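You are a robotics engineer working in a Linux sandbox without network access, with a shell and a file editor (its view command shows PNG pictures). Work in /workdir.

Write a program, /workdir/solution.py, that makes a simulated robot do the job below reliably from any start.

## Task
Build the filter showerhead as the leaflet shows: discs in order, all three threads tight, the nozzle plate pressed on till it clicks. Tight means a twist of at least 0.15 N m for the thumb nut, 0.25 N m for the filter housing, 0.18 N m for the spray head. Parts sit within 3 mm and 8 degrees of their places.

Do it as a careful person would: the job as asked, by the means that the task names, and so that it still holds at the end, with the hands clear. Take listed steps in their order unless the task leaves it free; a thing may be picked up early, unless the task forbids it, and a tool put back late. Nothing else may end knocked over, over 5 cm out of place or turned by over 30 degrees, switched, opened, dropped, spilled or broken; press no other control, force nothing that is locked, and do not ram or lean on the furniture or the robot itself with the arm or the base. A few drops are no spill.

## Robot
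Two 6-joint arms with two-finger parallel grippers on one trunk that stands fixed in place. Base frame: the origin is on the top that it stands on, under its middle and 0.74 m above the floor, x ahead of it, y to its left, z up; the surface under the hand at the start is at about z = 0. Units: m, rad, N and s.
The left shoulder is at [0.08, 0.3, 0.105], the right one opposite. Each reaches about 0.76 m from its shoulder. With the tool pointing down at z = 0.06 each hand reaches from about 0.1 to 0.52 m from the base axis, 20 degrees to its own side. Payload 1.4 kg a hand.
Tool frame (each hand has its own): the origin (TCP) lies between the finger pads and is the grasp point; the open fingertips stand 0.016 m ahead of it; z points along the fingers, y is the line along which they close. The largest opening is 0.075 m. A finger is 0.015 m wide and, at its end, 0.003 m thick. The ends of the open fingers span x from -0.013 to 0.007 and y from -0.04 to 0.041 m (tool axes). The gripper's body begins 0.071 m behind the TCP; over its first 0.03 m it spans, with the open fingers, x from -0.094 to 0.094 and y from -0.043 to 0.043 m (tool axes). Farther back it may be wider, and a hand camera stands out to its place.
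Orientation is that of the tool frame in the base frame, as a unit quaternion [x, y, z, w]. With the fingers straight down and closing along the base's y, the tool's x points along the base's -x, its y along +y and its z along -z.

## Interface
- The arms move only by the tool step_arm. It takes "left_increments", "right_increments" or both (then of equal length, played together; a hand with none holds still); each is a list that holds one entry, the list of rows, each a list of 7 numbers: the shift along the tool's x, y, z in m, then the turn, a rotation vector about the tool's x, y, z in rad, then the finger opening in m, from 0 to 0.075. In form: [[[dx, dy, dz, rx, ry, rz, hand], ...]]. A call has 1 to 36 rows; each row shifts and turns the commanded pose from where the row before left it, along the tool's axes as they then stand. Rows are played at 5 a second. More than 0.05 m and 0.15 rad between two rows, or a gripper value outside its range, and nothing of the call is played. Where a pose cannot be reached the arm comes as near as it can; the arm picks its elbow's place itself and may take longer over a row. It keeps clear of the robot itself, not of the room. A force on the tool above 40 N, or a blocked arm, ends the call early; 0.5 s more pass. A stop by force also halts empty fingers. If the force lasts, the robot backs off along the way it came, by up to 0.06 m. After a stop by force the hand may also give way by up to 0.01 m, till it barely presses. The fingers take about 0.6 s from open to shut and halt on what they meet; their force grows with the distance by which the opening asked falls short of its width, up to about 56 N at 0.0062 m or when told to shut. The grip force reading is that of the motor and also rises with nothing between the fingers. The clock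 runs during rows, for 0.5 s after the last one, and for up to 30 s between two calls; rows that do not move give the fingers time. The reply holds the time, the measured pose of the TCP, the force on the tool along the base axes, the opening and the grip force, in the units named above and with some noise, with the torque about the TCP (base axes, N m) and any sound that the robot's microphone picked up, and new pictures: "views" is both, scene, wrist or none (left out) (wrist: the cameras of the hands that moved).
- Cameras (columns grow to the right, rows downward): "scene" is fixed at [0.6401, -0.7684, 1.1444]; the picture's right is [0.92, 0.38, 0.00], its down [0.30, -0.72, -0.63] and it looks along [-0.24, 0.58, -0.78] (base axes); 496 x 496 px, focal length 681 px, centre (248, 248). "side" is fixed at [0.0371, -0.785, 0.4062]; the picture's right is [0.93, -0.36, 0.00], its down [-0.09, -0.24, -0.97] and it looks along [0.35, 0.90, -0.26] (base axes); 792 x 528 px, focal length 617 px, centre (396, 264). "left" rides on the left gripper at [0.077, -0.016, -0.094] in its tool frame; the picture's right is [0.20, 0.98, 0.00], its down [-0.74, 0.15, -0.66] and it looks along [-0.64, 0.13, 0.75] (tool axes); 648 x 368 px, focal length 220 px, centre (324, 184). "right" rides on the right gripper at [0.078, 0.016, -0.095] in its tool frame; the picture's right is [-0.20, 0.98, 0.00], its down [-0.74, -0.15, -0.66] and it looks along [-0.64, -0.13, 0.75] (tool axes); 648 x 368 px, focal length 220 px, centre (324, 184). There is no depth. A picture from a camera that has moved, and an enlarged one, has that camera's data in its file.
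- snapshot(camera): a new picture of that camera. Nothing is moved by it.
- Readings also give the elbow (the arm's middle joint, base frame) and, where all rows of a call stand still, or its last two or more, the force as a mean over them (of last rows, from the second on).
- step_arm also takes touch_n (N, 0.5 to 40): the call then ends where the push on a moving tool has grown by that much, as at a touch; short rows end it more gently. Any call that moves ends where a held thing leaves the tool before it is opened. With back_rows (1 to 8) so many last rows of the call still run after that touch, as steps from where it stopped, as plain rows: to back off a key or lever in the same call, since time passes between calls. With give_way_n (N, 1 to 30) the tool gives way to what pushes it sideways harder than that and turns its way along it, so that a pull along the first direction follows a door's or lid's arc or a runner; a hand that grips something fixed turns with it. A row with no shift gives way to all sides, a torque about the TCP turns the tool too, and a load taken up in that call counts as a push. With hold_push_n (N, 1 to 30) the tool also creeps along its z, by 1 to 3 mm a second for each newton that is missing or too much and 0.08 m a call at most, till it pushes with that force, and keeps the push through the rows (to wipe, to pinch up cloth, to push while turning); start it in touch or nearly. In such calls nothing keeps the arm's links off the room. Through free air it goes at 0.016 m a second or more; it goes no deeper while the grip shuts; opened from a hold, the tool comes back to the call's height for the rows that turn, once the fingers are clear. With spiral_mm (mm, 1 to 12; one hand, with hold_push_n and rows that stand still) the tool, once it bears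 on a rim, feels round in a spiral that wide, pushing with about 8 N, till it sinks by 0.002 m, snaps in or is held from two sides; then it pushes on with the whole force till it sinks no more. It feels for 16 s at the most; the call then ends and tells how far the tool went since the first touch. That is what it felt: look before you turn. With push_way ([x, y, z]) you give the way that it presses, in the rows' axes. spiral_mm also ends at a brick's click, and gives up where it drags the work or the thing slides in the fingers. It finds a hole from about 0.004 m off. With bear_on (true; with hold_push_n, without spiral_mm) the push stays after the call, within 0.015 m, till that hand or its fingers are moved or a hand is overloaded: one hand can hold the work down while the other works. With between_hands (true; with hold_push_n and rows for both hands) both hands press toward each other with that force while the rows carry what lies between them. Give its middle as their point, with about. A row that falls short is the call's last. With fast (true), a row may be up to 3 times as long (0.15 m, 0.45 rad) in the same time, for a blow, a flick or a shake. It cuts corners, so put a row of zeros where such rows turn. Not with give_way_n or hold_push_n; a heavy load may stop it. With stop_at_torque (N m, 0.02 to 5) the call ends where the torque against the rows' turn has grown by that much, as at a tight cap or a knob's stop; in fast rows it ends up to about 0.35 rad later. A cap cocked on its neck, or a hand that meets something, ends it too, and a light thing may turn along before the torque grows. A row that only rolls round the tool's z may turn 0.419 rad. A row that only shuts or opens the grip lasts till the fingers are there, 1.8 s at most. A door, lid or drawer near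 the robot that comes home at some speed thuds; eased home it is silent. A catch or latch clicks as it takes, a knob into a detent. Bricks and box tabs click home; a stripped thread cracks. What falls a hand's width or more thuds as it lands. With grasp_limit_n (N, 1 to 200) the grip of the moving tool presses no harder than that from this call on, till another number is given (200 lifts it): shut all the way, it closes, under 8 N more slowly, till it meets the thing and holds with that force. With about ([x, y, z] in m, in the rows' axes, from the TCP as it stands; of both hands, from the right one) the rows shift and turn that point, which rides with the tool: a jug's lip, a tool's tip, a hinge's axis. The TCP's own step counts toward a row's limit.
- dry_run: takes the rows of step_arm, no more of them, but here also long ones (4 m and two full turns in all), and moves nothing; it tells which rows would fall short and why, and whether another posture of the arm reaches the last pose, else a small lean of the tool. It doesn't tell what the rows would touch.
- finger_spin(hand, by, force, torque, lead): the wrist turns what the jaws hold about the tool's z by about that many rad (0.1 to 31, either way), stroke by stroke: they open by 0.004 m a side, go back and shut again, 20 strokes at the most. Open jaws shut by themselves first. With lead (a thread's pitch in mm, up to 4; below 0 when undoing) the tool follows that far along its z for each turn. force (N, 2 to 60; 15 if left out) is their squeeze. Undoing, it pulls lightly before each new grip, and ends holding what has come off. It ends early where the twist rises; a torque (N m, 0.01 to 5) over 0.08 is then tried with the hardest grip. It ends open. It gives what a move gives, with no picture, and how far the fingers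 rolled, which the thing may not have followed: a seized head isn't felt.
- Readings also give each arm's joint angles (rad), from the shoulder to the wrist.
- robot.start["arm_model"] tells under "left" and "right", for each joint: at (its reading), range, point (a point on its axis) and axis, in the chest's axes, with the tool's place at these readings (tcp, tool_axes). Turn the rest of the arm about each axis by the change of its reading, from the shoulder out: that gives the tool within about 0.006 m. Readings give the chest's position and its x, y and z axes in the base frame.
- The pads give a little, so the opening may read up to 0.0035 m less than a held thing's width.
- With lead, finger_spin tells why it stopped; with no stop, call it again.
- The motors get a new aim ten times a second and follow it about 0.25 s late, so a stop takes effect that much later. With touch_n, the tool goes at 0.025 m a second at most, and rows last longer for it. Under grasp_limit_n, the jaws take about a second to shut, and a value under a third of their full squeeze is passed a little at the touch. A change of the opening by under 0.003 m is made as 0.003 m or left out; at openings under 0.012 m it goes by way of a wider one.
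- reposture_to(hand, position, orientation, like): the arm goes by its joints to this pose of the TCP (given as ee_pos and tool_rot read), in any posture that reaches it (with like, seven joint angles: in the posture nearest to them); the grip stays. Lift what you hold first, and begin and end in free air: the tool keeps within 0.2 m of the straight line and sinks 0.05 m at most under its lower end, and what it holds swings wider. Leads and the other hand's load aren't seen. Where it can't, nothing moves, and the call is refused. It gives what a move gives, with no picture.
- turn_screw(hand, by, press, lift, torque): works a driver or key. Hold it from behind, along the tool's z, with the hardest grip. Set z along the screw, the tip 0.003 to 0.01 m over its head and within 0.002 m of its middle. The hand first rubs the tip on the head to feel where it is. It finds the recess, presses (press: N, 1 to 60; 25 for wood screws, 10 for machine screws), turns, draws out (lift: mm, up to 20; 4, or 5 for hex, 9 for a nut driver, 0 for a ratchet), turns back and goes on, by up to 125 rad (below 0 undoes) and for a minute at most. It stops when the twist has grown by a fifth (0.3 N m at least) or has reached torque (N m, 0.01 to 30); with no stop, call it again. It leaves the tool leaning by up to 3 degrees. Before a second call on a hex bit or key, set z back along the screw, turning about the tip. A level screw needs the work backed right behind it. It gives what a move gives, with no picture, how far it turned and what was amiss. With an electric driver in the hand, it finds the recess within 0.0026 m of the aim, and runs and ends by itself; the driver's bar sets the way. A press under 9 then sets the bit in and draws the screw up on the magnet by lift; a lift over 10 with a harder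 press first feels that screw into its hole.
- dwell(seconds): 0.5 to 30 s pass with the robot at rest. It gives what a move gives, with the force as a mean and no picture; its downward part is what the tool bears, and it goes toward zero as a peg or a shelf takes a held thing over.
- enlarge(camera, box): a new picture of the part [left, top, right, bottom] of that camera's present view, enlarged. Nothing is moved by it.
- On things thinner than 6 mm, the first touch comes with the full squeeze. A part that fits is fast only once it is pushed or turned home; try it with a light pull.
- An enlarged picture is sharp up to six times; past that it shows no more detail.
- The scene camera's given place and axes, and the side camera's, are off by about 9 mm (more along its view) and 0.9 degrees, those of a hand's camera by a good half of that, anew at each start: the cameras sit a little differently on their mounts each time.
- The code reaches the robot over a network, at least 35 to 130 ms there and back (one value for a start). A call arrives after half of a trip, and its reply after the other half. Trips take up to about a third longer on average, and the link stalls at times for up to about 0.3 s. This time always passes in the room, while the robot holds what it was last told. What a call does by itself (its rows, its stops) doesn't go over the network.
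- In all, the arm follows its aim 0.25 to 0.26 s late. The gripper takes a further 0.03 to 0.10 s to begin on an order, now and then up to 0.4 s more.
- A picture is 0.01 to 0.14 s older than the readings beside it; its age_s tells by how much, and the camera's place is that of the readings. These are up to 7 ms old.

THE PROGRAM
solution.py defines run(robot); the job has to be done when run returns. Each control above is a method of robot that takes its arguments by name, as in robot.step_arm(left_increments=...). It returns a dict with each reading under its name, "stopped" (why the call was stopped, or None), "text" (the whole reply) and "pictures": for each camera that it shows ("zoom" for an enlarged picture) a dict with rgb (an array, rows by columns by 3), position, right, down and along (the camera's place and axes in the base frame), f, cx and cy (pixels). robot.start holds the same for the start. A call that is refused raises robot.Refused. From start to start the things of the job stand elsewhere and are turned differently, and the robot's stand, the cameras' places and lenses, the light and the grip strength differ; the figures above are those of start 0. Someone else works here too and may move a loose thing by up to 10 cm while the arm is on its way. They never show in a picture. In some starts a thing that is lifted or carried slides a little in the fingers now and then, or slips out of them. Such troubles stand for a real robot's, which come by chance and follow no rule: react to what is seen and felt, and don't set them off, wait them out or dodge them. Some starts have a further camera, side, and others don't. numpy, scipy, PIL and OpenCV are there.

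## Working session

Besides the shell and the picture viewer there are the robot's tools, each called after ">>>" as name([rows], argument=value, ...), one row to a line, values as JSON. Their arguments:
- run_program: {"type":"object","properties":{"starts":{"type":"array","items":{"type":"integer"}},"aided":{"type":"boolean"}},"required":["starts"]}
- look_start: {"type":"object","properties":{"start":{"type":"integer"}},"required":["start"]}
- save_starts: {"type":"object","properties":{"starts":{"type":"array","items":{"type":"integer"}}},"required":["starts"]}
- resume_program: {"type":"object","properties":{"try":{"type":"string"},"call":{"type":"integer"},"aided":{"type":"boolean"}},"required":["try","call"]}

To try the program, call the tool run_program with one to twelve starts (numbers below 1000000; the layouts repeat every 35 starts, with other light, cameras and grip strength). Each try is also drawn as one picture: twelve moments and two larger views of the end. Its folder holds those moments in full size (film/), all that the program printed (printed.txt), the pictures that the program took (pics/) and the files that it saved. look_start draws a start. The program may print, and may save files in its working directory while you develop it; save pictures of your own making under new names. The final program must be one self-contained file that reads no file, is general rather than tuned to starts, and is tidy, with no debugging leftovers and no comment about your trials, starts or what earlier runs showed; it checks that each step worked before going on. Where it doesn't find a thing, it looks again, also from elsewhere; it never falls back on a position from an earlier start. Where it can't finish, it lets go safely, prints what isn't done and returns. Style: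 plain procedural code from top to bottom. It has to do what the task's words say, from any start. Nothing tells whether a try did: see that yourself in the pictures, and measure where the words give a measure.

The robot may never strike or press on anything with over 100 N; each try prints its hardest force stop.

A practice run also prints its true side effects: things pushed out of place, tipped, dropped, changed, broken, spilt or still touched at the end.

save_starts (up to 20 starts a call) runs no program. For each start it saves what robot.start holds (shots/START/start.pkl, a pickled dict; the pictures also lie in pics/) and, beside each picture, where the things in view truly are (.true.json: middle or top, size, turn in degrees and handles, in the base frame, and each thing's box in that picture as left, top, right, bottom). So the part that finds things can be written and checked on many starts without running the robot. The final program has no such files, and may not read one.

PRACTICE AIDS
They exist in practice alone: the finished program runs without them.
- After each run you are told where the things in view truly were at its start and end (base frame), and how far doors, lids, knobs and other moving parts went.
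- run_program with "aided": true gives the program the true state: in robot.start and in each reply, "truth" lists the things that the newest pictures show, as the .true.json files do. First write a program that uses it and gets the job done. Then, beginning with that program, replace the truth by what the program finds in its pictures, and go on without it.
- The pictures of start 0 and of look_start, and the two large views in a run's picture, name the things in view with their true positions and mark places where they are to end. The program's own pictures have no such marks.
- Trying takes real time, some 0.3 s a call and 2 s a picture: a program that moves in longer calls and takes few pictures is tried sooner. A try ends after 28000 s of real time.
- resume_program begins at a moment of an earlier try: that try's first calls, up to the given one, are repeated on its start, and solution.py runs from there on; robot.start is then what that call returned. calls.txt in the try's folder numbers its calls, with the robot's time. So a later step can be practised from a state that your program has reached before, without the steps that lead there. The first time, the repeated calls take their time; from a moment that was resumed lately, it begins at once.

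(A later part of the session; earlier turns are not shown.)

```bash
cd /workdir && cat src/c_plan.py src/d_see.py src/e_match.py
```

```text
# ---------------------------------------------------------------- keeping clear of things

def hand_balls(hand, gap):
    """Balls (x, y, z, radius) that cover the fingers, the gripper and its camera, in tool axes."""
    balls = []
    for s in (1, -1):
        for z, xs, out, radius in ((0.011, (0.002, -0.008), 0.0, 0.005), (-0.005, (0.001, -0.018), 0.004, 0.007),
                                   (-0.025, (-0.002, -0.02, -0.035), 0.008, 0.01),
                                   (-0.048, (-0.005, -0.03, -0.055, -0.078, -0.095), 0.011, 0.014)):
            balls += [(x, s * (gap / 2 + out), z, radius) for x in xs]
        balls += [(0.002, s * (gap / 2 + out), z, radius) for out, z, radius in ((0.003, 0.002, 0.006), (0.006, -0.014, 0.008), (0.013, -0.036, 0.01), (0.019, -0.05, 0.011), (0.01, -0.064, 0.011))]
    balls += [(x, y, -0.076, 0.019) for x in (-0.012, -0.047, -0.083) for y in (-0.027, 0, 0.027)]
    balls += [(-0.044, 0, z, 0.036) for z in (-0.1, -0.135, -0.17)]
    balls += [(x, -0.14 * SIDE[hand] * (x + 0.044), -0.105, radius)
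              for x, radius in ((0, 0.013), (0.025, 0.013), (0.05, 0.013), (0.085, 0.016))]
    return np.array(balls)


def arm_balls(hand, q, gap, carried=()):
    """Middles and radii of balls that cover an arm (the first ten), its hand and what it carries."""
    points, frames = chain(hand, true_joints(hand, q, errors[hand]))
    knee = points[2] + frames[2] @ [-0.06, 0, 0.03]
    arm = [points[1] + part * (points[2] - points[1]) for part in (0.3, 0.55, 0.8, 1)]
    arm += [knee + part * (points[3] - knee) for part in (0, 0.25, 0.5, 0.75, 1)]
    arm.append(points[4] + frames[3] @ [-0.06, 0, 0])
    balls = np.vstack([hand_balls(hand, gap), *carried])
    middles = np.concatenate([np.stack(arm, -2), points[6][..., None, :] + balls[:, :3] @ np.swapaxes(frames[5], -1, -2)], -2)
    return foot(hand) + errors[hand][FOOT] + (middles - foot(hand)) @ rot(errors[hand][LEAN]).T, np.r_[[0.045] * 9, 0.04, balls[:, 3]]


def post(p, radius, top, half=(0, 0), yaw=0.0):
    """An obstacle: a rectangle on the table, widened by a radius, up to a height."""
    return p[0], p[1], radius, top, *half, np.cos(yaw), np.sin(yaw)


def beside(points, posts):
    """How far points lie beside each post, seen from above."""
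    x, y = points[..., None, 0] - posts[:, 0], points[..., None, 1] - posts[:, 1]
    along, across = abs(x * posts[:, 6] + y * posts[:, 7]) - posts[:, 4], abs(y * posts[:, 6] - x * posts[:, 7]) - posts[:, 5]
    return np.hypot(np.maximum(along, 0), np.maximum(across, 0)) + np.minimum(np.maximum(along, across), 0) - posts[:, 2]


def obstacles(*ignored):
    plates = [post(foot(hand) + errors[hand][FOOT], 0, 0.022, (0.038, 0.102)) for hand in SIDE] + [post(state["mast"][0], 0.052, 0.05)]
    return np.array(plates + [row for name, thing in things.items() if name not in ignored for row in thing["posts"]])


def rooms(hand, q, posts, gap, carried=(), floor=0.0):
    """The room between each ball of an arm and the floor, the posts and the robot; the fingertips may reach the floor.

    The arm must also be clear of the mast where its readings put it, or the robot will not go there."""
    middles, radii = arm_balls(hand, q, gap, carried)
    across = beside(middles, posts)
    above = middles[..., None, 2] - posts[:, 3]
    room = np.where((across > 0) & (above > 0), np.hypot(across, above), np.maximum(across, above)).min(-1)
    room = np.minimum(room, middles[..., 2] - floor + 0.01 * (radii < 0.009))
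    others, sizes = arm_balls(OTHER[hand], joints(OTHER[hand]), opening[OTHER[hand]], load[OTHER[hand]])
    fixed = np.vstack([np.c_[others, sizes + 0.012], state["mast"], [(*foot(OTHER[hand])[:2], z, 0.07) for z in (0.02, 0.09)]])
    room = np.minimum(room, (cdist(middles.reshape(-1, 3), fixed[:, :3]) - fixed[:, 3]).min(-1).reshape(room.shape))
    as_read = middles + (forward(hand, q)[0] - true_pose(hand, q)[0])[..., None, :]
    room = np.minimum(room, (cdist(as_read.reshape(-1, 3), MAST[:, :3]) - MAST[:, 3]).min(-1).reshape(room.shape))
    own = np.concatenate([middles[..., :3, :], np.broadcast_to(foot(hand) - [[0, 0, 0.08], [0, 0, 0.01]], q.shape[:-1] + (2, 3))], -2)
    room[..., 10:] = np.minimum(room[..., 10:], norm(middles[..., 10:, None, :] - own[..., None, :, :]).min(-1) - 0.06)
    return room - radii, radii < 0.009


def clearance(hand, q, posts, floor=0.0):
    return rooms(hand, q, posts, opening[hand], load[hand], floor)[0].min(-1)


def awkwardness(hand, p, axes, posts, gap):
    """How near joint ends and obstacles come along runs of tool poses: 0 if far, over 3 if very near, infinite if they are met."""
    q = joints_for(hand, p, np.broadcast_to(axes, p.shape + (3,)))
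    ease = np.zeros(p.shape[:-2] + (3,))
    ease[..., 0] = slack(q).min(-1) / 0.25
    able = ease[..., 0] > 0.04
    if able.any():
        room, tips = rooms(hand, q[able], posts, gap)
        ease[able, 1:] = np.c_[room[..., ~tips].min((-1, -2)) / 0.02, room[..., tips].min((-1, -2)) / 0.008 + 0.2]
    return np.where(ease.min(-1) > 0.04, (np.maximum(1 - ease, 0) ** 2).sum(-1) + 3 * (ease.min(-1) < 0.15), np.inf)


def route(a, b, room):
    """Joint postures from a to b with free straight moves between them; None if none is found."""
    ends = np.array([a, b])
    tight = room(ends) - 0.003

    def free(x, y):
        q = np.linspace(x, y, int(np.abs(y - x).max() / 0.04) + 3)
        need = np.minimum(0.025, (tight + 0.06 * np.abs(q[:, None] - ends).max(-1)).min(-1))
        return (room(q) > need).all()

    if free(a, b):
        return [a, b]
    dice, trees = np.random.RandomState(1), [[[a]], [[b]]]
    for count in range(900):
        tree, rest = trees[count % 2], trees[1 - count % 2]
        middle = a + (b - a) * dice.rand()
        wish = np.clip(middle + 0.4 * dice.rand() * (REST - middle) * [0, 1, 1, 1, 0, 0] + 0.4 * dice.randn(6), LOW + 0.08, HIGH - 0.08)
        branch = min(tree, key=lambda path: np.abs(path[-1] - wish).sum())
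        q = branch[-1] + (wish - branch[-1]) * min(1, dice.choice([0.2, 0.6]) / np.abs(wish - branch[-1]).max())
        if not free(branch[-1], q):
            continue
        tree.append(branch + [q])
        meeting = min(rest, key=lambda path: np.abs(path[-1] - q).sum())
        if free(meeting[-1], q):
            path = (tree[-1] + meeting[::-1])[::1 - 2 * (count % 2)]
            short, i = [a], 0
            while i < len(path) - 1:
                i = next(j for j in range(len(path) - 1, i, -1) if j == i + 1 or free(path[i], path[j]))
                short.append(path[i])
            return short
    return None


def travel(hand, q):
    """Takes an arm to a posture on a way that touches nothing."""
    for _ in range(3):
        if np.abs(joints(hand) - q).max() < 0.03 and abs(width(hand) - opening[hand]) * (not len(load[hand])) < 0.003:
            return
        posts = obstacles(*[held["name"]] if len(load[hand]) else [])
        corners = route(joints(hand), q, lambda x: clearance(hand, x, posts, 0.05))
        if corners is None:
            raise Trouble(f"no free way for the {hand} arm")
        path = []
        for a, b in zip(corners, corners[1:]):
            p, axes = forward(hand, np.linspace(a, b, 11))
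            spin = norm(rotvec(np.swapaxes(axes[:-1], 1, 2) @ axes[1:])).max()
            count = int(10 * max(norm(np.diff(p, axis=0)).max() / 0.038, spin / 0.12, np.abs(b - a).max() / 1.5)) + 1
            part = np.r_[0.4, np.arange(1, count), count - 0.4, count] / count if count > 1 else np.array([0.5, 1])
            path += list(a + part[:, None] * (b - a))
        if follow(hand, path, rest=1) and np.abs(joints(hand) - q).max() < 0.05:
            return
        rebase(hand)
    raise Trouble(f"the {hand} arm was stopped on its way")


# ---------------------------------------------------------------- pictures

def camera_axes(picture):
    return Rotation.from_matrix(np.array([picture["right"], picture["down"], picture["along"]]).T).as_matrix()


def camera_at(hand, p, axes, e=None):
    """The place and axes of a hand's camera for a tool pose."""
    e = errors[hand] if e is None else e
    offset, mounted = state["mount"][hand]
    return p + axes @ (offset + e[MOUNT]), axes @ rot(e[SKEW]) @ mounted


def view_of(hand, picture):
    """A hand camera's picture, with the joint readings at which it was taken."""
    return placed({"hand": hand, "q": joints(hand), "gap": width(hand), "other": (joints(OTHER[hand]), width(OTHER[hand])),
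                   "rgb": np.asarray(picture["rgb"]),
                   "f": picture["f"], "c": np.array([picture["cx"], picture["cy"]]) - 0.5})


def placed(view):
    """Sets where the camera really was, by the present knowledge of the arm."""
    view["p"], view["R"] = camera_at(view["hand"], *true_pose(view["hand"], view["q"]))
    return view


def project(view, points):
    local = (points - view["p"]) @ view["R"]
    return view["c"] + view["f"] * local[..., :2] / np.maximum(local[..., 2:], 1e-3)


def rays(view, pixels):
    flat = (np.asarray(pixels) - view["c"]) / view["f"]
    return unit(np.concatenate([flat, np.ones(flat.shape[:-1] + (1,))], -1) @ view["R"].T)


def snapshot(hand):
    return view_of(hand, command("snapshot", camera=hand)["pictures"][hand])


def close_up(hand, point, radius):
    """An enlarged picture of what lies within a radius of a point."""
    f, size = state["lens"][hand]
    p, axes = camera_at(hand, *pose(hand))
    local = (point - p) @ axes
    depth = max(local[2], 0.03)
    half = np.clip(f * radius * norm(local) / depth ** 2, size[1] / 12, size[1] / 2) * size / size[1]
    corner = np.clip(size / 2 + f * local[:2] / depth - half, 0, size - 2 * half)
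    box = [int(v) for v in (*corner, *(corner + 2 * half))]
    return view_of(hand, command("enlarge", camera=hand, box=box)["pictures"]["zoom"])


def begin(robot):
    """Takes in the robot's first readings."""
    state.update(robot=robot, reply=robot.start, mount={}, lens={}, mast=MAST)
    for hand in SIDE:
        errors[hand], opening[hand], load[hand] = USUAL.copy(), WIDE, ()
        aim[hand] = p, axes = forward(hand, joints(hand))
        picture = robot.start["pictures"][hand]
        state["mount"][hand] = (np.array(picture["position"]) - p) @ axes, axes.T @ camera_axes(picture)
        state["lens"][hand] = picture["f"], np.array(np.shape(picture["rgb"])[1::-1])


# ---------------------------------------------------------------- matching outlines of round things

def frame(axis):
    """Axes whose z is the given one."""
    x = unit(np.cross([0, 1, 0] if abs(axis[1]) < 0.9 else [1, 0, 0], axis))
    return np.array([x, np.cross(axis, x), axis]).T


def hidden(shape, points, eye):
    """Which points the round body with this profile (radius, height) hides from the eye."""
    a, b = shape[:-1], shape[1:]
    way, far = unit(eye - points), norm(eye - points)[:, None]
    x, y, z, dx, dy, dz = (column[:, None] for column in (*points.T, *way.T))
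    flat = np.abs(b[:, 1] - a[:, 1]) < 1e-6
    with np.errstate(all="ignore"):
        t = (a[flat, 1] - z) / dz
        r = np.hypot(x + t * dx, y + t * dy)
        covered = ((t > 0.0007) & (t < far) & ((r - a[flat, 0]) * (r - b[flat, 0]) < 0)).any(1)
        a, b = a[~flat], b[~flat]
        slope = (b[:, 0] - a[:, 0]) / (b[:, 1] - a[:, 1])
        r, dr = a[:, 0] - 2e-5 + slope * (z - a[:, 1]), slope * dz
        square, linear = dx * dx + dy * dy - dr * dr, x * dx + y * dy - r * dr
        root = np.sqrt(linear * linear - square * (x * x + y * y - r * r))
        for t in ((root - linear) / square, (-root - linear) / square):
            covered |= ((t > 0.0007) & (t < far) & ((z + t * dz - a[:, 1]) * (z + t * dz - b[:, 1]) < 0)).any(1)
    return covered


def outline(shape, eye, gap):
    """Points on the visible rims and flanks of a round body, and the way the line runs at each."""
    points, ways = [], []
    for i, (r, z, sharp) in enumerate(shape):
        if r > 0:
            angle = np.linspace(0, 2 * np.pi, max(16, int(2 * np.pi * r / gap)), endpoint=False)
            out = eye[0] * np.cos(angle) + eye[1] * np.sin(angle) - r
            facing = [dz * out > dr * (eye[2] - z) for dr, dz, _ in np.diff(shape[max(i - 1, 0):i + 2], axis=0)]
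            angle = angle[(facing[0] != facing[-1]) | (sharp > 0)]
            points.append(np.c_[r * np.cos(angle), r * np.sin(angle), 0 * angle + z])
            ways.append(np.c_[-np.sin(angle), np.cos(angle), 0 * angle])
    for (r0, z0, _), (r1, z1, _) in zip(shape, shape[1:]):
        cosine = (r0 + (r1 - r0) * (eye[2] - z0) / (z1 - z0)) / norm(eye[:2]) if z1 - z0 > 0.0012 else 1
        if abs(cosine) < 1:
            count = max(2, int((z1 - z0) / gap))
            for angle in np.arctan2(eye[1], eye[0]) + np.array([1, -1]) * np.arccos(cosine):
                a, b = (np.array([r * np.cos(angle), r * np.sin(angle), z]) for r, z in ((r0, z0), (r1, z1)))
                points.append(a + (np.arange(count)[:, None] + 0.5) / count * (b - a))
                ways.append(np.tile(unit(b - a), (count, 1)))
    points, ways = np.vstack(points), np.vstack(ways)
    seen = ~hidden(shape, points, eye)
    return points[seen], ways[seen]


def inside(view, pixels, border=3):
    return ((pixels > border) & (pixels < np.array(view["rgb"].shape[1::-1]) - 1 - border)).all(-1)


def behind_robot(view, points, trim):
    """Which points the robot, made a little thinner, hides from a view."""
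    if "robot" not in view:
        hand = view["hand"]
        own = np.column_stack(arm_balls(hand, view["q"], view["gap"]))[np.r_[:10, 10 + np.flatnonzero(hand_balls(hand, WIDE)[:, 2] > -0.09)]]
        view["robot"] = np.vstack([own, np.column_stack(arm_balls(OTHER[hand], *view["other"])), MAST * [1, 1, 1, 0.8],
                                   [(*foot(h)[:2], z, 0.04) for h in SIDE for z in (0.045, 0.105)]]) - [*view["p"], 0]
    middles, radii = view["robot"][:, :3], view["robot"][:, 3] - trim
    along = unit(points - view["p"]) @ middles.T
    return ((along > 0) & (along < norm(points - view["p"])[..., None]) & (norm(middles) ** 2 - along ** 2 < radii ** 2)).any(-1)


def contour(view, thing):
    """The outline of a round thing, flattened along its dent if it has one: its points from its foot, and their normals in the picture."""
    shape, p, axes, dent = thing["shape"], thing["p"], frame(thing["axis"]), thing.get("dent", np.zeros(3))
    eye = (view["p"] - p) @ axes
    if not inside(view, project(view, p + shape[:, 1:2] * thing["axis"]), -view["f"] * 0.04 / norm(eye)).any():
        return np.zeros((0, 3)), np.zeros((0, 2))
    points, ways = np.array(outline(shape, eye, max(2.5 * norm(eye) / view["f"], 0.0006))) @ axes.T @ (np.eye(3) - np.outer(unit(dent), dent))
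    pixels = project(view, p + points)
    along = unit(project(view, p + points + 1e-4 * ways) - pixels)
    seen = inside(view, pixels) & ~behind_robot(view, p + points, 0.001) & (points @ thing["axis"] > thing.get("from", -1))
    if "tower" in view:
        seen &= ~hidden(view["tower"]["shape"], p + points - view["tower"]["p"], view["p"] - view["tower"]["p"])
    return points[seen], np.c_[along[:, 1], -along[:, 0]][seen]


def sample(image, pixels, how=cv2.INTER_LINEAR):
    grid = np.clip(pixels, -9, 9999).reshape(-1, pixels.shape[-2], 2).astype(np.float32)
    values = cv2.remap(image, grid, None, how, borderMode=cv2.BORDER_REPLICATE)
    return values.reshape(pixels.shape[:-1] + image.shape[2:])


def soft(view):
    if "soft" not in view:
        view["soft"] = cv2.GaussianBlur(np.sqrt(view["rgb"].astype(np.float32) / 255), (0, 0), 0.7)
    return view["soft"]


def on_edges(view, pixels, normals, reach):
    """Shifts of up to so many pixels, and how well each lays an outline on edges that run its way."""
    if "grain" not in view:
        x, y = (cv2.Sobel(soft(view), -1, k, 1 - k) / 8 for k in (1, 0))
        view["grain"] = np.dstack([(x * x - y * y).sum(-1), (2 * x * y).sum(-1)]) / ((x * x + y * y).sum(-1, keepdims=True) + 1e-4)
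    grain = cv2.GaussianBlur(view["grain"], (0, 0), reach / 22)
    shifts = np.stack(np.meshgrid(*[np.linspace(-reach, reach, 31)] * 2), -1).reshape(-1, 2)
    doubled = np.c_[normals[:, 0] ** 2 - normals[:, 1] ** 2, 2 * normals[:, 0] * normals[:, 1]]
    return shifts, np.einsum("snk,nk->s", sample(grain, shifts[:, None] + pixels), doubled) / (len(pixels) + 30)


def best_shift(view, pixels, normals, reach):
    shifts, scores = on_edges(view, pixels, normals, reach)
    return shifts[(scores * (1 - 0.25 * (norm(shifts) / reach) ** 2)).argmax()]


def slid(thing, views, reach):
    """The thing moved, by up to a reach and less in height, to where its outline lies best on edges, with how well it does."""
    moves = reach * np.stack(np.meshgrid(*[np.linspace(-1, 1, 31)] * 2, np.linspace(-0.4, 0.4, 13)), -1).reshape(-1, 31, 3)
    total = -0.1 * abs(moves[..., 2]) / reach
    for view in views:
        points, normals = (rows[::2] for rows in contour(view, thing))
        if len(points) > 5:
            middle = thing["p"] + points.mean(0)
            pixels = view["f"] * reach / norm(middle - view["p"])
            scores = on_edges(view, project(view, thing["p"] + points), normals, pixels)[1].reshape(31, 31)
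            total = total + sample(np.pad(scores, 1).astype(np.float32), 16 + 15 * (project(view, middle + moves) - project(view, middle)) / pixels)
    return dict(thing, p=thing["p"] + moves.reshape(-1, 3)[total.argmax()], sure=total.max())


def edges(view, pixels, normals, reach):
    """The clearest edge near each pixel along its normal, and how much to trust it."""
    steps = np.arange(-reach - 1, reach + 1.01, 0.5)
    across = pixels[:, None] + steps[:, None] * normals[:, None]
    along = np.c_[-normals[:, 1], normals[:, 0]][:, None]
    strip = sum(sample(soft(view), across + k * along, cv2.INTER_CUBIC) for k in (-1.5, 0, 1.5)) / 3
    slope = norm(np.gradient(strip, 0.5, axis=1))
    peaks = (slope[:, 1:-1] >= slope[:, :-2]) & (slope[:, 1:-1] > slope[:, 2:])
    best = (peaks * np.sqrt(slope[:, 1:-1]) * np.exp(-0.5 * (steps[1:-1] / reach) ** 2)).argmax(1) + 1
    a, b, c = (slope[np.arange(len(pixels)), best + k] for k in (-1, 0, 1))
    offset = np.where(peaks.any(1), steps[best] + 0.25 * (a - c) / np.minimum(a - 2 * b + c, -1e-9), 0)
    return pixels + offset[:, None] * normals, peaks.any(1) * np.clip(b / 0.03, 0, 1)
```

```bash
cd /workdir && cat src/f_colour.py src/g_calib.py src/h_find.py
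```

```text
# ---------------------------------------------------------------- colours

# Lightness, redness and yellowness (see tint), and how much each may differ.
COLOURS = {"table": ((4.9, 0.015, 0.01), (0.45, 0.055, 0.05)), "pale": ((5.25, 0.16, 0.1), (0.35, 0.05, 0.045)),
           "black": ((3.75, 0.2, 0.15), (0.5, 0.15, 0.2)), "red": ((4.55, 0.9, 0.4), (0.45, 0.32, 0.15)),
           "orange": ((4.85, 0.58, 0.58), (0.35, 0.13, 0.13)), "yellow": ((4.9, 0.29, 0.85), (0.45, 0.1, 0.27)),
           "green": ((5.05, -0.01, 0.27), (0.45, 0.06, 0.09)), "blue": ((4.6, -0.33, -0.42), (0.5, 0.14, 0.14)),
           "wood": ((5.05, 0.29, 0.34), (0.4, 0.07, 0.09))}


def pixel_grid(view, step):
    rows, columns = view["rgb"].shape[:2]
    return np.stack(np.meshgrid(np.arange(step // 2, columns, step), np.arange(step // 2, rows, step)), -1)


def on_level(view, pixels, z):
    """Where the rays through these pixels meet a level plane."""
    way = rays(view, pixels)
    return view["p"] + way * ((z - view["p"][2]) / np.minimum(way[..., 2:], -1e-3))


def open_view(view):
    """A mask of the pixels in which the robot itself does not show."""
    if "open" not in view:
        met = behind_robot(view, view["p"] + rays(view, pixel_grid(view, 4)), 0)
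        view["open"] = cv2.resize(1 - met.astype(np.float32), view["rgb"].shape[1::-1]) > 0.9
    return view["open"]


def blanked(view, *ignored):
    """The view without the pixels in which known things show; the board and the block are left in, as a part may fall on them."""
    posts, grid = obstacles("board", *ignored), pixel_grid(view, 6)
    posts = posts[(posts[:, 4] == 0) | (norm(posts[:, :2] - things["stand"]["p"][:2]) > 0.01)]
    met = [(beside(on_level(view, grid, z), posts[posts[:, 3] > z - 0.008]) < 0.005).any(-1) for z in np.arange(0, view["p"][2], 0.012)]
    free = cv2.resize(1 - np.any(met, 0).astype(np.float32), view["rgb"].shape[1::-1]) > 0.5
    return {**{key: view[key] for key in ("hand", "rgb", "f", "c", "p", "R")}, "open": open_view(view) & free}


def logs(view):
    r, g, b = np.moveaxis(np.log(cv2.GaussianBlur(view["rgb"].astype(np.float32), (0, 0), 0.7) + 10), -1, 0)
    return np.dstack([(r + g + b) / 3, r - g, g - b])


def find_cast(views):
    """A camera's colour cast, from the bluest part of the table."""
    some = np.vstack([logs(view)[4::8, 4::8][norm(on_level(view, pixel_grid(view, 8), 0)[..., :2] - [0.3, 0]) < 0.5] for view in views])
    some = some[some[:, 0] > 4.5]
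    low, high = np.percentile(some[:, 1] + some[:, 2], [3, 25])
    state["cast", views[0]["hand"]] = np.median(some[abs(some[:, 1] + some[:, 2] - (low + high) / 2) < (high - low) / 2], 0) * [0, 1, 1]


def tint(view):
    """Each pixel's lightness, redness and yellowness as logarithms, the last two counted from the table's."""
    return logs(view) - state["cast", view["hand"]].astype(np.float32)


def painted(view, colour):
    """For each pixel, how much it is of a colour and whether it can be seen at all, from 0 to 200.

    Ruby is the seal's colour; soot is the washer's, which is much darker than the yellow limiter in the same light."""
    if colour not in view:
        t = tint(view)
        odds = {name: np.exp(-0.5 * (((t - np.float32(mean)) / np.float32(spread)) ** 2).sum(-1)) for name, (mean, spread) in COLOURS.items()}
        total = 0.1 + sum(odds.values())
        likes = {name: 1.1 * odd / total for name, odd in odds.items()}
        slope = np.sqrt(sum(cv2.Sobel(t[..., 0], -1, k, 1 - k) ** 2 for k in (0, 1)))
        likes["edge"] = cv2.GaussianBlur(np.clip(slope / 0.3 - 0.15, 0, 1), (0, 0), 1)
        likes["thin"] = np.clip(cv2.morphologyEx(t[..., 0], cv2.MORPH_BLACKHAT, np.ones((9, 9))) / 0.5 - 0.4, 0, 1) * (t[..., 1] < 0.45)
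        likes["odd"] = np.clip(1 - likes["table"] - likes["wood"], 0, 1)
        likes["ruby"] = np.clip((t[..., 1] - t[..., 2] - 0.22) / 0.2, 0, 1)
        limiter = (likes["yellow"] > 0.4) & (norm(pixel_grid(view, 1) - np.array(t.shape[1::-1]) / 2) < len(t) / 4)
        likes["soot"] = np.clip((max(np.median(np.r_[t[limiter, 0], [0] * 50]), 4.6) - 0.45 - t[..., 0]) / 0.35, 0, 1)
        seen = 200 * np.pad(open_view(view)[1:-1, 1:-1], 1).astype(np.float32)
        view.update({name: np.dstack([like * seen + 0.5, seen]).astype(np.uint8) for name, like in likes.items()})
    return view[colour]


def filtered(view, colour):
    """The view with all but one colour blanked for the search for edges."""
    like = painted(view, colour)[..., :1] / np.float32(200)
    return {**{key: value for key, value in view.items() if key != "grain"}, "soft": like * soft(view) + 0.7 * (1 - like)}


def share(views, colour, points):
    """How much of a colour the views show at each of these points."""
    total = sum(sample(painted(view, colour), project(view, points)).astype(np.float32) for view in views)
    return total[..., 0] / (total[..., 1] + 20)


def blobs(view):
    """The middles and colours of the round patches that the table surrounds."""
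    t = tint(view)
    things = cv2.morphologyEx(((norm(t[..., 1:]) > 0.16) | (t[..., 0] < 4.2) | ~open_view(view)).astype(np.uint8),
                              cv2.MORPH_OPEN, np.ones((3, 3), np.uint8))
    found = []
    for border in cv2.findContours(things, cv2.RETR_LIST, cv2.CHAIN_APPROX_NONE)[0]:
        pixels = border[:, 0]
        if len(pixels) < 20 or not inside(view, pixels, 1).all() or not open_view(view)[pixels[:, 1], pixels[:, 0]].all():
            continue
        (_, radius), middle = cv2.minEnclosingCircle(on_level(view, pixels, 0.007)[:, :2].astype(np.float32)), pixels.mean(0)
        area, hull = cv2.contourArea(border), cv2.contourArea(cv2.convexHull(border))
        ring = (middle + 0.7 * (pixels - middle)).astype(int)
        if 0.005 < radius < 0.05 and area > 0.9 * hull and things[ring[:, 1], ring[:, 0]].mean() > 0.8:
            found.append((middle, np.median(t[ring[:, 1], ring[:, 0]], 0)))
    return found


# ---------------------------------------------------------------- learning how the arms really stand

def tip_corners(gap):
    return np.array([[0.007, s * (gap / 2 + 0.0015), 0.016] for s in (1, -1)])


def find_tips(views):
    """The pixels of the two fingertips, which stay in place while the background changes."""
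    grey = np.median([view["rgb"].mean(-1, dtype=np.float32) for view in views], 0).astype(np.float32)
    fine = cv2.resize(grey, None, fx=5, fy=5, interpolation=cv2.INTER_CUBIC)
    dark = fine < (np.percentile(grey, 10) + np.percentile(grey, 50)) / 2
    labels = cv2.connectedComponents(dark.astype(np.uint8))[1]
    rows, columns = np.nonzero(labels == np.bincount(labels[dark]).argmax())
    p, axes = true_pose(views[0]["hand"], views[0]["q"])
    guesses = project(views[0], p + tip_corners(views[0]["gap"]) @ axes.T)[:, 0]
    tips = []
    for guess in guesses:
        side = (columns / 5 - guesses.mean()) * (guess - guesses.mean()) > 0
        top = np.sort(rows[side])[12]
        tips.append([columns[side & (rows < top + 9)].mean() / 5 - 0.4, top / 5 - 0.7])
    state["tips", views[0]["hand"]] = views[0], np.array(tips)


def softened(miss, scale):
    """Misses whose squares grow only slowly beyond a scale."""
    return np.sign(miss) * scale * np.sqrt(np.log1p((miss / scale) ** 2))


def cameras(views):
    return np.array([view["p"] for view in views]), np.array([view["R"] for view in views])


def calibrate(views, misses, more=()):
    """Finds the arms' errors, and more unknowns, that make the misses seen from these views least."""
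    hands = np.array([view["hand"] for view in views])
    q = np.array([view["q"] for view in views])

    def total(x):
        p, axes, rest = np.zeros((len(q), 3)), np.zeros((len(q), 3, 3)), [x[:48]]
        for hand, e in zip(SIDE, USUAL + SPREAD * x[:48].reshape(2, 24)):
            p[hands == hand], axes[hands == hand] = camera_at(hand, *true_pose(hand, q[hands == hand], e), e)
            view, tips = state["tips", hand]
            offset, mounted = camera_at(hand, np.zeros(3), np.eye(3), e)
            rest.append(6 * (project(dict(view, p=offset, R=mounted), tip_corners(view["gap"])) - tips).ravel())
        return np.concatenate([misses(x[48:], p, axes), *rest])

    x = least_squares(total, np.concatenate([(errors[hand] - USUAL) / SPREAD for hand in SIDE] + [more]), max_nfev=6).x
    errors.update(zip(SIDE, USUAL + SPREAD * x[:48].reshape(2, 24)))
    for view in views:
        placed(view)
    return x[48:]


def calibrate_roughly(views):
    """Makes the views agree on where the coloured patches lie, whatever they are."""
    calibrate(views, lambda *_: [])
    spots = [(i, np.r_[(pixel - view["c"]) / view["f"], 1], colour) for i, view in enumerate(views) for pixel, colour in blobs(view)]
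    if len(spots) < 10:
        raise Trouble("too little is seen on the table")
    index, ways, colours = (np.array(column) for column in zip(*spots))
    a, b = np.nonzero((index[:, None] < index) & (norm((colours[:, None] - colours) * [0.4, 1, 1]) < 0.25))

    def apart(p, axes):
        way = apply(axes[index], ways)
        ground = p[index] + way * (0.01 - p[index, 2:]) / np.minimum(way[:, 2:], -0.1)
        return (ground[a] - ground[b])[:, :2]

    for reach in (0.1, 0.04, 0.015):
        near = norm(apart(*cameras(views))) < reach
        a, b = a[near], b[near]
        calibrate(views, lambda _, p, axes: softened(apart(p, axes).ravel(), reach / 5) / 0.003)


# ---------------------------------------------------------------- measuring where things are

def refine(things, views, reaches=(3, 2, 1), arms=False):
    """Shifts and tilts things, each by about its play, till their outlines lie on the edges in the views.

    The reaches, in mm, say how far off an edge may be in each round. With arms, the arms' errors are learnt too."""
    first = np.array([[thing["p"], thing["axis"]] for thing in things])
    play = np.array([thing["play"] for thing in things])
    frames = np.array([frame(axis) for axis in first[:, 1]])
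    x = np.zeros(5 * len(things))

    def moves(x):
        x = x.reshape(-1, 5)
        return x[:, :3] * play[:, [0, 0, 1]], rot(apply(frames[:, :, :2], x[:, 3:] * play[:, 2:]))

    for reach in reaches:
        turns, found = moves(x)[1], []
        for k, thing in enumerate(things):
            for i, view in enumerate(views):
                points, normals = contour(view, thing)
                if len(points) > 5:
                    pixels = max(1.5, reach / 1000 * view["f"] / norm(view["p"] - thing["p"]))
                    at = project(view, thing["p"] + points)
                    if pixels > 8:
                        edge, trust = edges(view, at + best_shift(view, at, normals, pixels), normals, 3 + pixels / 8)
                    else:
                        edge, trust = edges(view, at, normals, pixels)
                    weight = np.sqrt(trust * 10000 / view["f"] / (len(points) + 30))
                    found.append(np.c_[np.tile([k, i, view["f"], max(0.5, pixels / 4)], (len(points), 1)), points @ turns[k], normals, edge - view["c"], weight, trust])
        if not found:
            return np.zeros(len(things))
        found = np.vstack(found)
        (k, i), (f, scale), (weight, trust) = found[:, :2].T.astype(int), found[:, 2:4].T, found[:, 11:].T

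        def off_edge(x, p, axes):
            shifts, turns = moves(x)
            local = np.einsum("ni,nij->nj", (first[:, 0] + shifts)[k] + np.einsum("nij,nj->ni", turns[k], found[:, 4:7]) - p[i], axes[i])
            return ((f[:, None] * local[:, :2] / local[:, 2:] - found[:, 9:11]) * found[:, 7:9]).sum(1)

        def misses(x, p, axes):
            return np.r_[weight * softened(off_edge(x, p, axes), scale), x]

        x = calibrate(views, misses, x) if arms else least_squares(misses, x, args=cameras(views), max_nfev=8).x
        for thing, (p, axis), shift, turned in zip(things, first, *moves(x)):
            thing.update(p=p + shift, axis=turned @ axis)
    on_edge = trust * np.exp(-(off_edge(x, *cameras(views)) / (1.5 * scale)) ** 2)
    return np.bincount(k, on_edge, len(things)) / (np.bincount(k, minlength=len(things)) + 10)


# ---------------------------------------------------------------- finding things by their colours

def hoop(radius, z, count=12):
    angle = np.linspace(0, 2 * np.pi, count, endpoint=False) + 100 * radius
    return np.c_[radius * np.cos(angle), radius * np.sin(angle), np.full(count, z)] / 1000


def dots(xs, ys, z):
    return np.array([(x, y, z) for x in xs for y in ys]) / 1000


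def fringe(x, y, z):
    return np.vstack([dots((-x, x), (-0.7 * y, 0, 0.7 * y), z), dots((-0.8 * x, -0.3 * x, 0.3 * x, 0.8 * x), (-y, y), z)])


def patch(colour, radius, z, hole=True):
    """The marks of a round patch: its colour inside the rim, not outside or in its hole, and table around it."""
    return [(np.vstack([hoop(0.6 * radius, z, 6), hoop(0.85 * radius, z)]), colour, 0.8 if hole else 0.5),
            (hoop(1.2 * radius + 2, z), colour, -0.8), (hoop(2, z - 2, 3), colour, -0.3 if hole else 0.3),
            (hoop(1.2 * radius + 12, 0, 8), "table", 0.2)]


def rim(colour, radius, z, hole=True):
    """The marks of a round thing where bright light washes out the colours."""
    return [(hoop(radius, z, 16), "edge", 0.7), (hoop(1.2 * radius + 8, z), "edge", -0.9), (hoop(0.6 * radius, z, 6), colour, 0.3),
            (hoop(1.5, z, 3), "thin", 0.4 if hole else -0.4), (hoop(0.6 * radius, z, 6), "thin", -0.4 * hole)]


# What each kind of thing shows as it lies about: points (mm), their colour and their weight.
MARKS = {
    "pale": patch("pale", 23, 10), "copper": patch("yellow", 23, 13), "carbon": patch("black", 23, 13),
    "clay": patch("orange", 23, 13), "zeolite": patch("green", 23, 13), "nut": patch("blue", 14, 11),
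    "plate": patch("pale", 29, 13, False), "head": patch("pale", 25, 62, False),
    "pale rim": rim("pale", 23, 9), "carbon rim": rim("black", 23, 13),
    "plate rim": rim("pale", 29, 8, False), "head rim": rim("pale", 27, 57, False),
    "chrome": [(np.vstack([hoop(8, 30, 6), hoop(18, 27)]), "odd", 0.7), (np.vstack([hoop(8, 30, 6), hoop(18, 27)]), "edge", 0.7),
               (hoop(50, 20), "odd", -0.7), (hoop(50, 20), "edge", -0.7)],
    "limiter": [(hoop(3, 14, 6), "yellow", 0.8), (hoop(13, 12, 6), "yellow", -1), (hoop(16, 5, 6), "table", 0.2)],
    "seal": [(hoop(27.5, 20, 24), "red", 1.3), (hoop(20, 20), "red", -1)],
    "washer": [(hoop(8.7, 20), "thin", 1.2), (hoop(15, 20), "thin", -1), (hoop(19, 20), "black", -1)],
    "board": [(fringe(64, 34, 8), "wood", 0.25), (fringe(77, 47, 8), "wood", -0.25), (fringe(70, 40, 8), "edge", 0.2),
              (fringe(64, 34, 8), "table", -0.3), (fringe(77, 47, 8), "table", 0.25),
              (np.vstack([hoop(radius, 20) for radius in (20, 27, 34)]) - [0.024, 0, 0], "red", 1.2)],
    "block": [(fringe(46, 36, 28), "wood", 0.5), (hoop(17, 74), "pale", 0.3),
              (np.vstack([fringe(47, 37, 15), dots((-65, -57, 57, 65), (-6, 6), 2)]), "table", -0.5),
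              (np.vstack([dots((-63, 63), (-32, -22, 22, 32), 0), dots((-40, -15, 15, 40), (-52, 52), 10)]), "table", 0.7)],
    "housing": [(dots((-35, -15, 5, 25, 40), (-29, 29), 29), "edge", 0.5),
                (np.vstack([dots((-65, -48, 50), (-20, 20), 50), dots((-65, -48, 50), (0,), 58)]), "edge", 0.4),
                (np.vstack([dots((-61, -53, 49), (-14, 0, 14), 55), dots((58,), (0,), 36)]), "table", -0.7),
                (np.vstack([dots((-50, -20, 10, 40), (-43, 43), 29), dots((-15, 0, 15), (-10, 10), 40)]), "edge", -0.5),
                (np.vstack([dots((-50, -20, 10, 40), (-45, 45), 29), dots((63,), (-24, 24), 29)]), "table", 0.7)],
    "table's edge": [(dots(range(-800, 801, 40), (-25, -8), 0), "table", 1), (dots(range(-800, 801, 40), (8, 25), 0), "table", -1)],
    "leaflet": [(np.vstack([dots(range(-195, 200, 39), (-95 + z / 2,), z) for z in (20, 100, 200)]), "pale", 0.3),
                (np.vstack([dots(range(-175, 180, 25), (-95 + z / 2,), z) for z in (45, 110, 175)]), "edge", 0.6),
                (dots(range(-195, 200, 39), (-115,), 0), "table", 0.3), (dots((-225, 225), (-95, -80, -65), 0), "table", 0.3)],
}
# The places behind the arms' feet and the mast, where the hands' cameras see only the robot.
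BLIND = [post((-0.09, y), 0.02, 1, (0.08, 0.05)) for y in (-0.3, 0, 0.3)]


def tipped(poses):
    """The axes of poses given as x, y, z, a tilt about x and y, and a turn about z."""
    return rot(poses[..., 3:] * [1, 1, 0]) @ turn(2, poses[..., 5])


def likeness(kind, views, poses):
    """How well a kind of thing at each of these poses explains the views; about 1 at best."""
    if len(poses) > 5000:
        return np.concatenate([likeness(kind, views, some) for some in np.array_split(poses, len(poses) // 5000 + 1)])
    score, axes = 0, np.swapaxes(tipped(poses), 1, 2)
    for points, colour, weight in MARKS[kind]:
        score = score + weight * share(views, colour, poses[:, None, :3] + points @ axes).mean(-1)
    return score


def improve(score, best, spread, count=150):
    """The pose near these that scores best, and its score, by ever closer trials."""
    dice = np.random.RandomState(0)
    for shrink in 0.7 ** np.arange(7):
        poses = np.vstack([best, best[dice.randint(len(best), size=count)] + shrink * dice.randn(count, 6) * spread])
        scores = score(poses)
        best = poses[np.argsort(-scores)[:count // 20]]
    return best[0], scores.max()


def ground(places):
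    """The height of what a thing would lie on at these places."""
    rests = np.array(things["board"]["posts"] + things["stand"]["posts"][:2])
    return ((beside(places, rests) < 0.003) * rests[:, 3]).max(-1)


def candidates(kind, views, middle, reach, posts, drop=None, earlier=()):
    """The likeliest poses for a kind of thing within reach of a point, clear of the posts.

    A fallen thing's marks have dropped, and what showed such marks in earlier views counts against them."""
    size = norm(MARKS[kind][0][0][:, :2]).max()
    step, turns = np.clip(size / 4, 0.003, 0.04), 24 if size > 0.04 else 1
    places = np.stack(np.meshgrid(*[np.arange(-reach, reach, step)] * 2), -1).reshape(-1, 2)
    places = places[norm(places) < reach] + middle[:2]
    places = places[beside(places, np.vstack([posts, BLIND])).min(1) > min(size / 2, 0.015)]
    if not len(places):
        return []
    places = np.c_[places, np.zeros(len(places)) if drop is None else ground(places) - drop]
    poses = np.vstack([np.c_[places, np.tile([0, 0, yaw], (len(places), 1))] for yaw in np.arange(turns) * 2 * np.pi / turns])

    def score(poses):
        scores = likeness(kind, views, poses)
        if earlier and scores.max() > 0.15:
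            scores[scores > 0.15] -= 0.7 * np.maximum(likeness(kind, earlier, poses[scores > 0.15]) - 0.15, 0)
        return scores

    scores, found = score(poses), []
    for _ in range(min(12 if kind in ("housing", "block") else 3, len(poses))):
        best = poses[scores.argmax()]
        scores[(norm(poses[:, :2] - best[:2]) < 0.03) & (np.cos(poses[:, 5] - best[5]) > 0.7)] = -9
        found.append(improve(score, best[None], [step / 2, step / 2, 0, 0, 0, 0.15 * (turns > 1)]))
    return found
```

```bash
cd /workdir && sed -n '78,$p' src/i_parts.py
```

```text
def sightings(name, views, middle, reach, posts):
    """The thing at the places where it fits these views best, each with how sure that is; 1 is a clear sight."""
    kind, shape = KINDS[name]
    found = []
    for pose, like in [each for marks in (kind, f"{kind} rim") if marks in MARKS for each in candidates(marks, views, middle, reach, posts)]:
        if kind in ("seal", "washer"):
            pose, like = improve(partial(likeness, kind, views), pose[None], [0.004, 0.004, 0.002, 0.3, 0.3, 0], 400)
        thing = dict(thing_at(name, pose), sure=like)
        if shape is not None:
            guesses = [dict(thing, shape=each) for each in ((MESH, DISC) if kind == "pale" else (shape,))]
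            fits = refine(guesses, views, (5, 3, 2, 1))
            thing = dict(guesses[fits.argmax()], sure=0.6 * like + fits.max())
        if kind == "housing" and beside(thing["p"] + np.outer([0.01, 0.06, 0.11], thing["axis"]), posts).min() < 0.018:
            thing["sure"] -= 0.3
        if kind == "block":
            turns = np.c_[np.tile([*thing["p"], 0, 0], (60, 1)), np.radians(np.arange(0, 180, 3))]
            thing["yaw"] = turns[likeness(kind, views, turns).argmax(), 5]
        found.append(thing)
    return found


def spot(name, views, middle=TABLE, reach=0.62):
    """A thing where it fits these views best, clear of the things that are known."""
    found = sightings(name, views, middle, reach, obstacles(*things) if name in ("seal", "washer") else obstacles(name, "seal", "washer"))
    if not found:
        raise Trouble(f"the {name} is not seen")
    return max(found, key=lambda thing: thing["sure"])


def spot_together(names, views):
    """Notes things that may be mistaken for each other, the plainest first; those that seemed to lie by it are sought anew."""
    rest = [spot(name, views) for name in names]
    while rest:
        *rest, best = sorted(rest, key=lambda thing: thing["sure"])
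        note(best)
        posts = np.array(things[best["name"]]["posts"])
        rest = [spot(thing["name"], views) if beside(thing["p"], posts).min() < 0.025 else thing for thing in rest]


# ---------------------------------------------------------------- looking over the table

SURVEY = np.array([[-0.3, -0.3, 1.7, 1.3, 0.3, -1.1], [0, -0.3, 1.8, 1.2, 0.5, -1.7], [0.2, -0.2, 1.4, 1.4, 0.6, -1.9],
                   [0.85, -0.42, 1.88, 1.4, 1, -1.2], [1.1, -0.55, 1.92, 1.3, 0.4, -1.8], [0.4, -0.5, 1.8, 1.3, 0.2, -1.2],
                   [-0.2, -0.45, 1.8, 1.35, 0, 0], [-0.6, -0.4, 1.8, 1.3, -0.4, 1.4]])


def sweep(hand, swing=0.0):
    """Pictures of the table from high postures."""
    views = []
    for q in (SURVEY + [swing, 0, 0, 0, 0, 0]) * [SIDE[hand], 1, 1, 1, SIDE[hand], SIDE[hand]]:
        if clearance(hand, q, obstacles()) > 0.01:
            travel(hand, q)
            views.append(snapshot(hand))
    travel(hand, REST)
    return views


def contrast(disc, views):
    """How the tint of a disc's top differs from that of the table around it."""
    points = disc["p"] + np.array([hoop(15, 10), hoop(38, 0)])
    tints = [np.median(sample(tint(view), project(view, points)), 1) for view in views
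             if inside(view, project(view, points[0])).all() and not behind_robot(view, points[0], 0).any()]
    return np.median([top - around for top, around in tints] or [np.zeros(3)], 0)


def identify(views):
    """Calibrates the arms on the views and finds everything in them; the discs are told apart by comparing their tops."""
    calibrate_roughly(views)
    note(spot("leaflet", views, TABLE, 0.85))
    spot_together(["board", "stand", *TOPS, "thumb nut", "spray head", "nozzle plate"], views)
    discs = [things[name] for name in TOPS]
    refine(discs + [things["stand"], things["thumb nut"]], views, (3, 2, 1), arms=True)
    order = linear_sum_assignment(np.sqrt(cdist(list(TOPS.values()), [contrast(disc, views) for disc in discs])))[1]
    for name, k in zip(TOPS, order):
        note(dict(discs[k], name=name, shape=KINDS[name][1], p=discs[k]["p"] * [1, 1, 0]))
    for name in ("flow limiter", "housing"):
        note(spot(name, views))
    for name in ("seal", "washer"):
        note(spot(name, views, things["board"]["p"], 0.08))


def note_wall(views):
    """Keeps the arms off the wall, which runs along the table's edge behind the leaflet, parallel to the board."""
    leaflet, across = things["leaflet"]["p"], turn(2, things["board"]["yaw"])[:, 1]
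    back = across * np.sign(across @ (leaflet - things["board"]["p"]))
    guesses = [[*(leaflet + behind * back), 0, 0, np.arctan2(-back[0], back[1])] for behind in np.arange(0.08, 0.21, 0.02)]
    edge = improve(partial(likeness, "table's edge", views), np.array(guesses), [0.01, 0.01, 0, 0, 0, 0.05])[0]
    things["wall"] = {"posts": [post(edge[:3] + 0.51 * tipped(edge)[:, 1], 0, 2, (2, 0.5), edge[5])]}
    say("wall", round((edge[:3] - things["stand"]["p"]) @ tipped(edge)[:, 1] * 1000), np.degrees(edge[5]).round(1))  # dev


def note_mast(views):
    """Finds the round foot of the robot's mast, as the arms stand a little off their places beside it."""
    base = {"shape": profile((0, 0, 0), (47.5, 0, 1), (47.5, 43, 1), (0, 43, 0)), "p": np.zeros(3), "axis": UP}
    state["mast"] = MAST + [*slid(base, views, 0.04)["p"][:2], 0, 0]


def out_of_sight(name, point, eyes):
    """From which of these places other things hide a point of a thing."""
    posts, sight = obstacles(name, "board"), eyes + np.linspace(0.1, 0.9, 9)[:, None, None] * (point - eyes)
    return ((beside(sight, posts) < 0.008) & (sight[..., 2:] < posts[:, 3] + 0.003)).any((0, 2))


def look_at(hand, point, tilt, distance, swing, slant, more_posts=(), name=None):
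    """Takes a hand's camera to where it sees a point, or a named thing there, about as asked; tells whether there is such a place.

    The swing is counted from the way the arm reaches out, the slant from the middle of the picture toward the fingers."""
    wishes = np.stack(np.meshgrid(np.arange(-1.8, 1.81, 0.15), np.arange(-0.6, 0.61, 0.15), (1, 1.2, 1.45, 1.9)), -1).reshape(-1, 3)
    axes = tool_axes(bearing(hand, point) + swing + wishes[:, 0], tilt + wishes[:, 1])
    offset, camera = camera_at(hand, np.zeros(3), axes)
    eyes = point - unit(camera @ [0, slant, 1]) * distance * wishes[:, 2:]
    q = joints_for(hand, eyes - offset, axes)
    cost = norm(wishes * [1, 1.5, 1.5] - [0, 0, 1.5]) + (2 * out_of_sight(name, point, eyes) if name else 0)
    cost[(slack(q) < 0.08) | (clearance(hand, q, np.vstack([obstacles(), *more_posts]), 0.04) < 0.02)] = np.inf
    if np.isfinite(cost.min()):
        travel(hand, q[cost.argmin()])
    return np.isfinite(cost.min())


def looks_at_stand(height, looks, radius):
    """Pictures of the stand at a height, from each hand and from each of these looks that it can take."""
    views = []
    for hand in SIDE:
        for look in looks:
            if look_at(hand, tower_at(height), *look, [post(tower_at(0), 0.03, 0.18)]):
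                views += [snapshot(hand)] + ([close_up(hand, tower_at(height), radius)] if radius else [])
        travel(hand, REST)
    return views


def measure(views):
    """Fits the stand and the parts that stand flat on the table to the views, and the arms' errors along with them."""
    firm = [dict(things[name], p=things[name]["p"] * [1, 1, 0], play=(0.01, 0, 0))
            for name in KINDS if name not in ("leaflet", "board", "housing", "seal", "washer")]
    refine(firm, views, (14, 7, 3, 2, 1), arms=True)
    say("firm", [norm((errors[hand] - USUAL) / SPREAD).round(1) for hand in SIDE])  # dev
    for thing in firm:
        note(thing)


def look_over(swing):
    """Finds everything and learns how the arms stand, from two sweeps and ever closer looks at the stand."""
    sweeps = [sweep(hand, swing) for hand in SIDE]
    for views in sweeps:
        find_cast(views)
        find_tips(views)
    wide = sweeps[0] + sweeps[1]
    identify(wide)
    note_wall(wide)
    views = wide + looks_at_stand(0.04, ((0.2, 0.32, -0.6, -0.25), (0.2, 0.32, 0.6, -0.25)), 0)
    measure(views)
    near = looks_at_stand(0.11, ((0.6, 0.19, -0.9, -0.2), (0.85, 0.19, 0, 0), (0.6, 0.19, 0.9, -0.2)), 0.075)
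    measure(views + near)
    for hand in SIDE:
        fits = [best_fit([dict(things["stand"], play=(0.003, 0.003, 0.01))], [view], 3)[1] for view in near[1::2] if view["hand"] == hand]
        say("stand", hand, np.round(fits, 2))  # dev
        if not fits or np.median(fits) < 0.48:
            raise Trouble(f"the {hand} hand's pictures do not agree on the stand")
    for name in ("board", "housing", "seal", "washer"):
        note(spot(name, views + near[::2], middle_of(things[name]), 0.025))
    note_mast(wide)
    say("mast", state["mast"][0])  # dev
    state["views"] = [blanked(view) for view in wide]


def survey():
    """Looks over the table, from other postures again if need be."""
    for hand in SIDE:
        follow(hand, np.linspace(joints(hand), REST, 9)[1:])
    for swing in (0, -0.1):
        try:
            return look_over(swing)
        except Trouble as trouble:
            print(f"Looking again: {trouble}.")
            for hand in SIDE:
                travel(hand, REST)
            things.clear()
            errors.update(left=USUAL.copy(), right=USUAL.copy())
    return look_over(-0.2)
```

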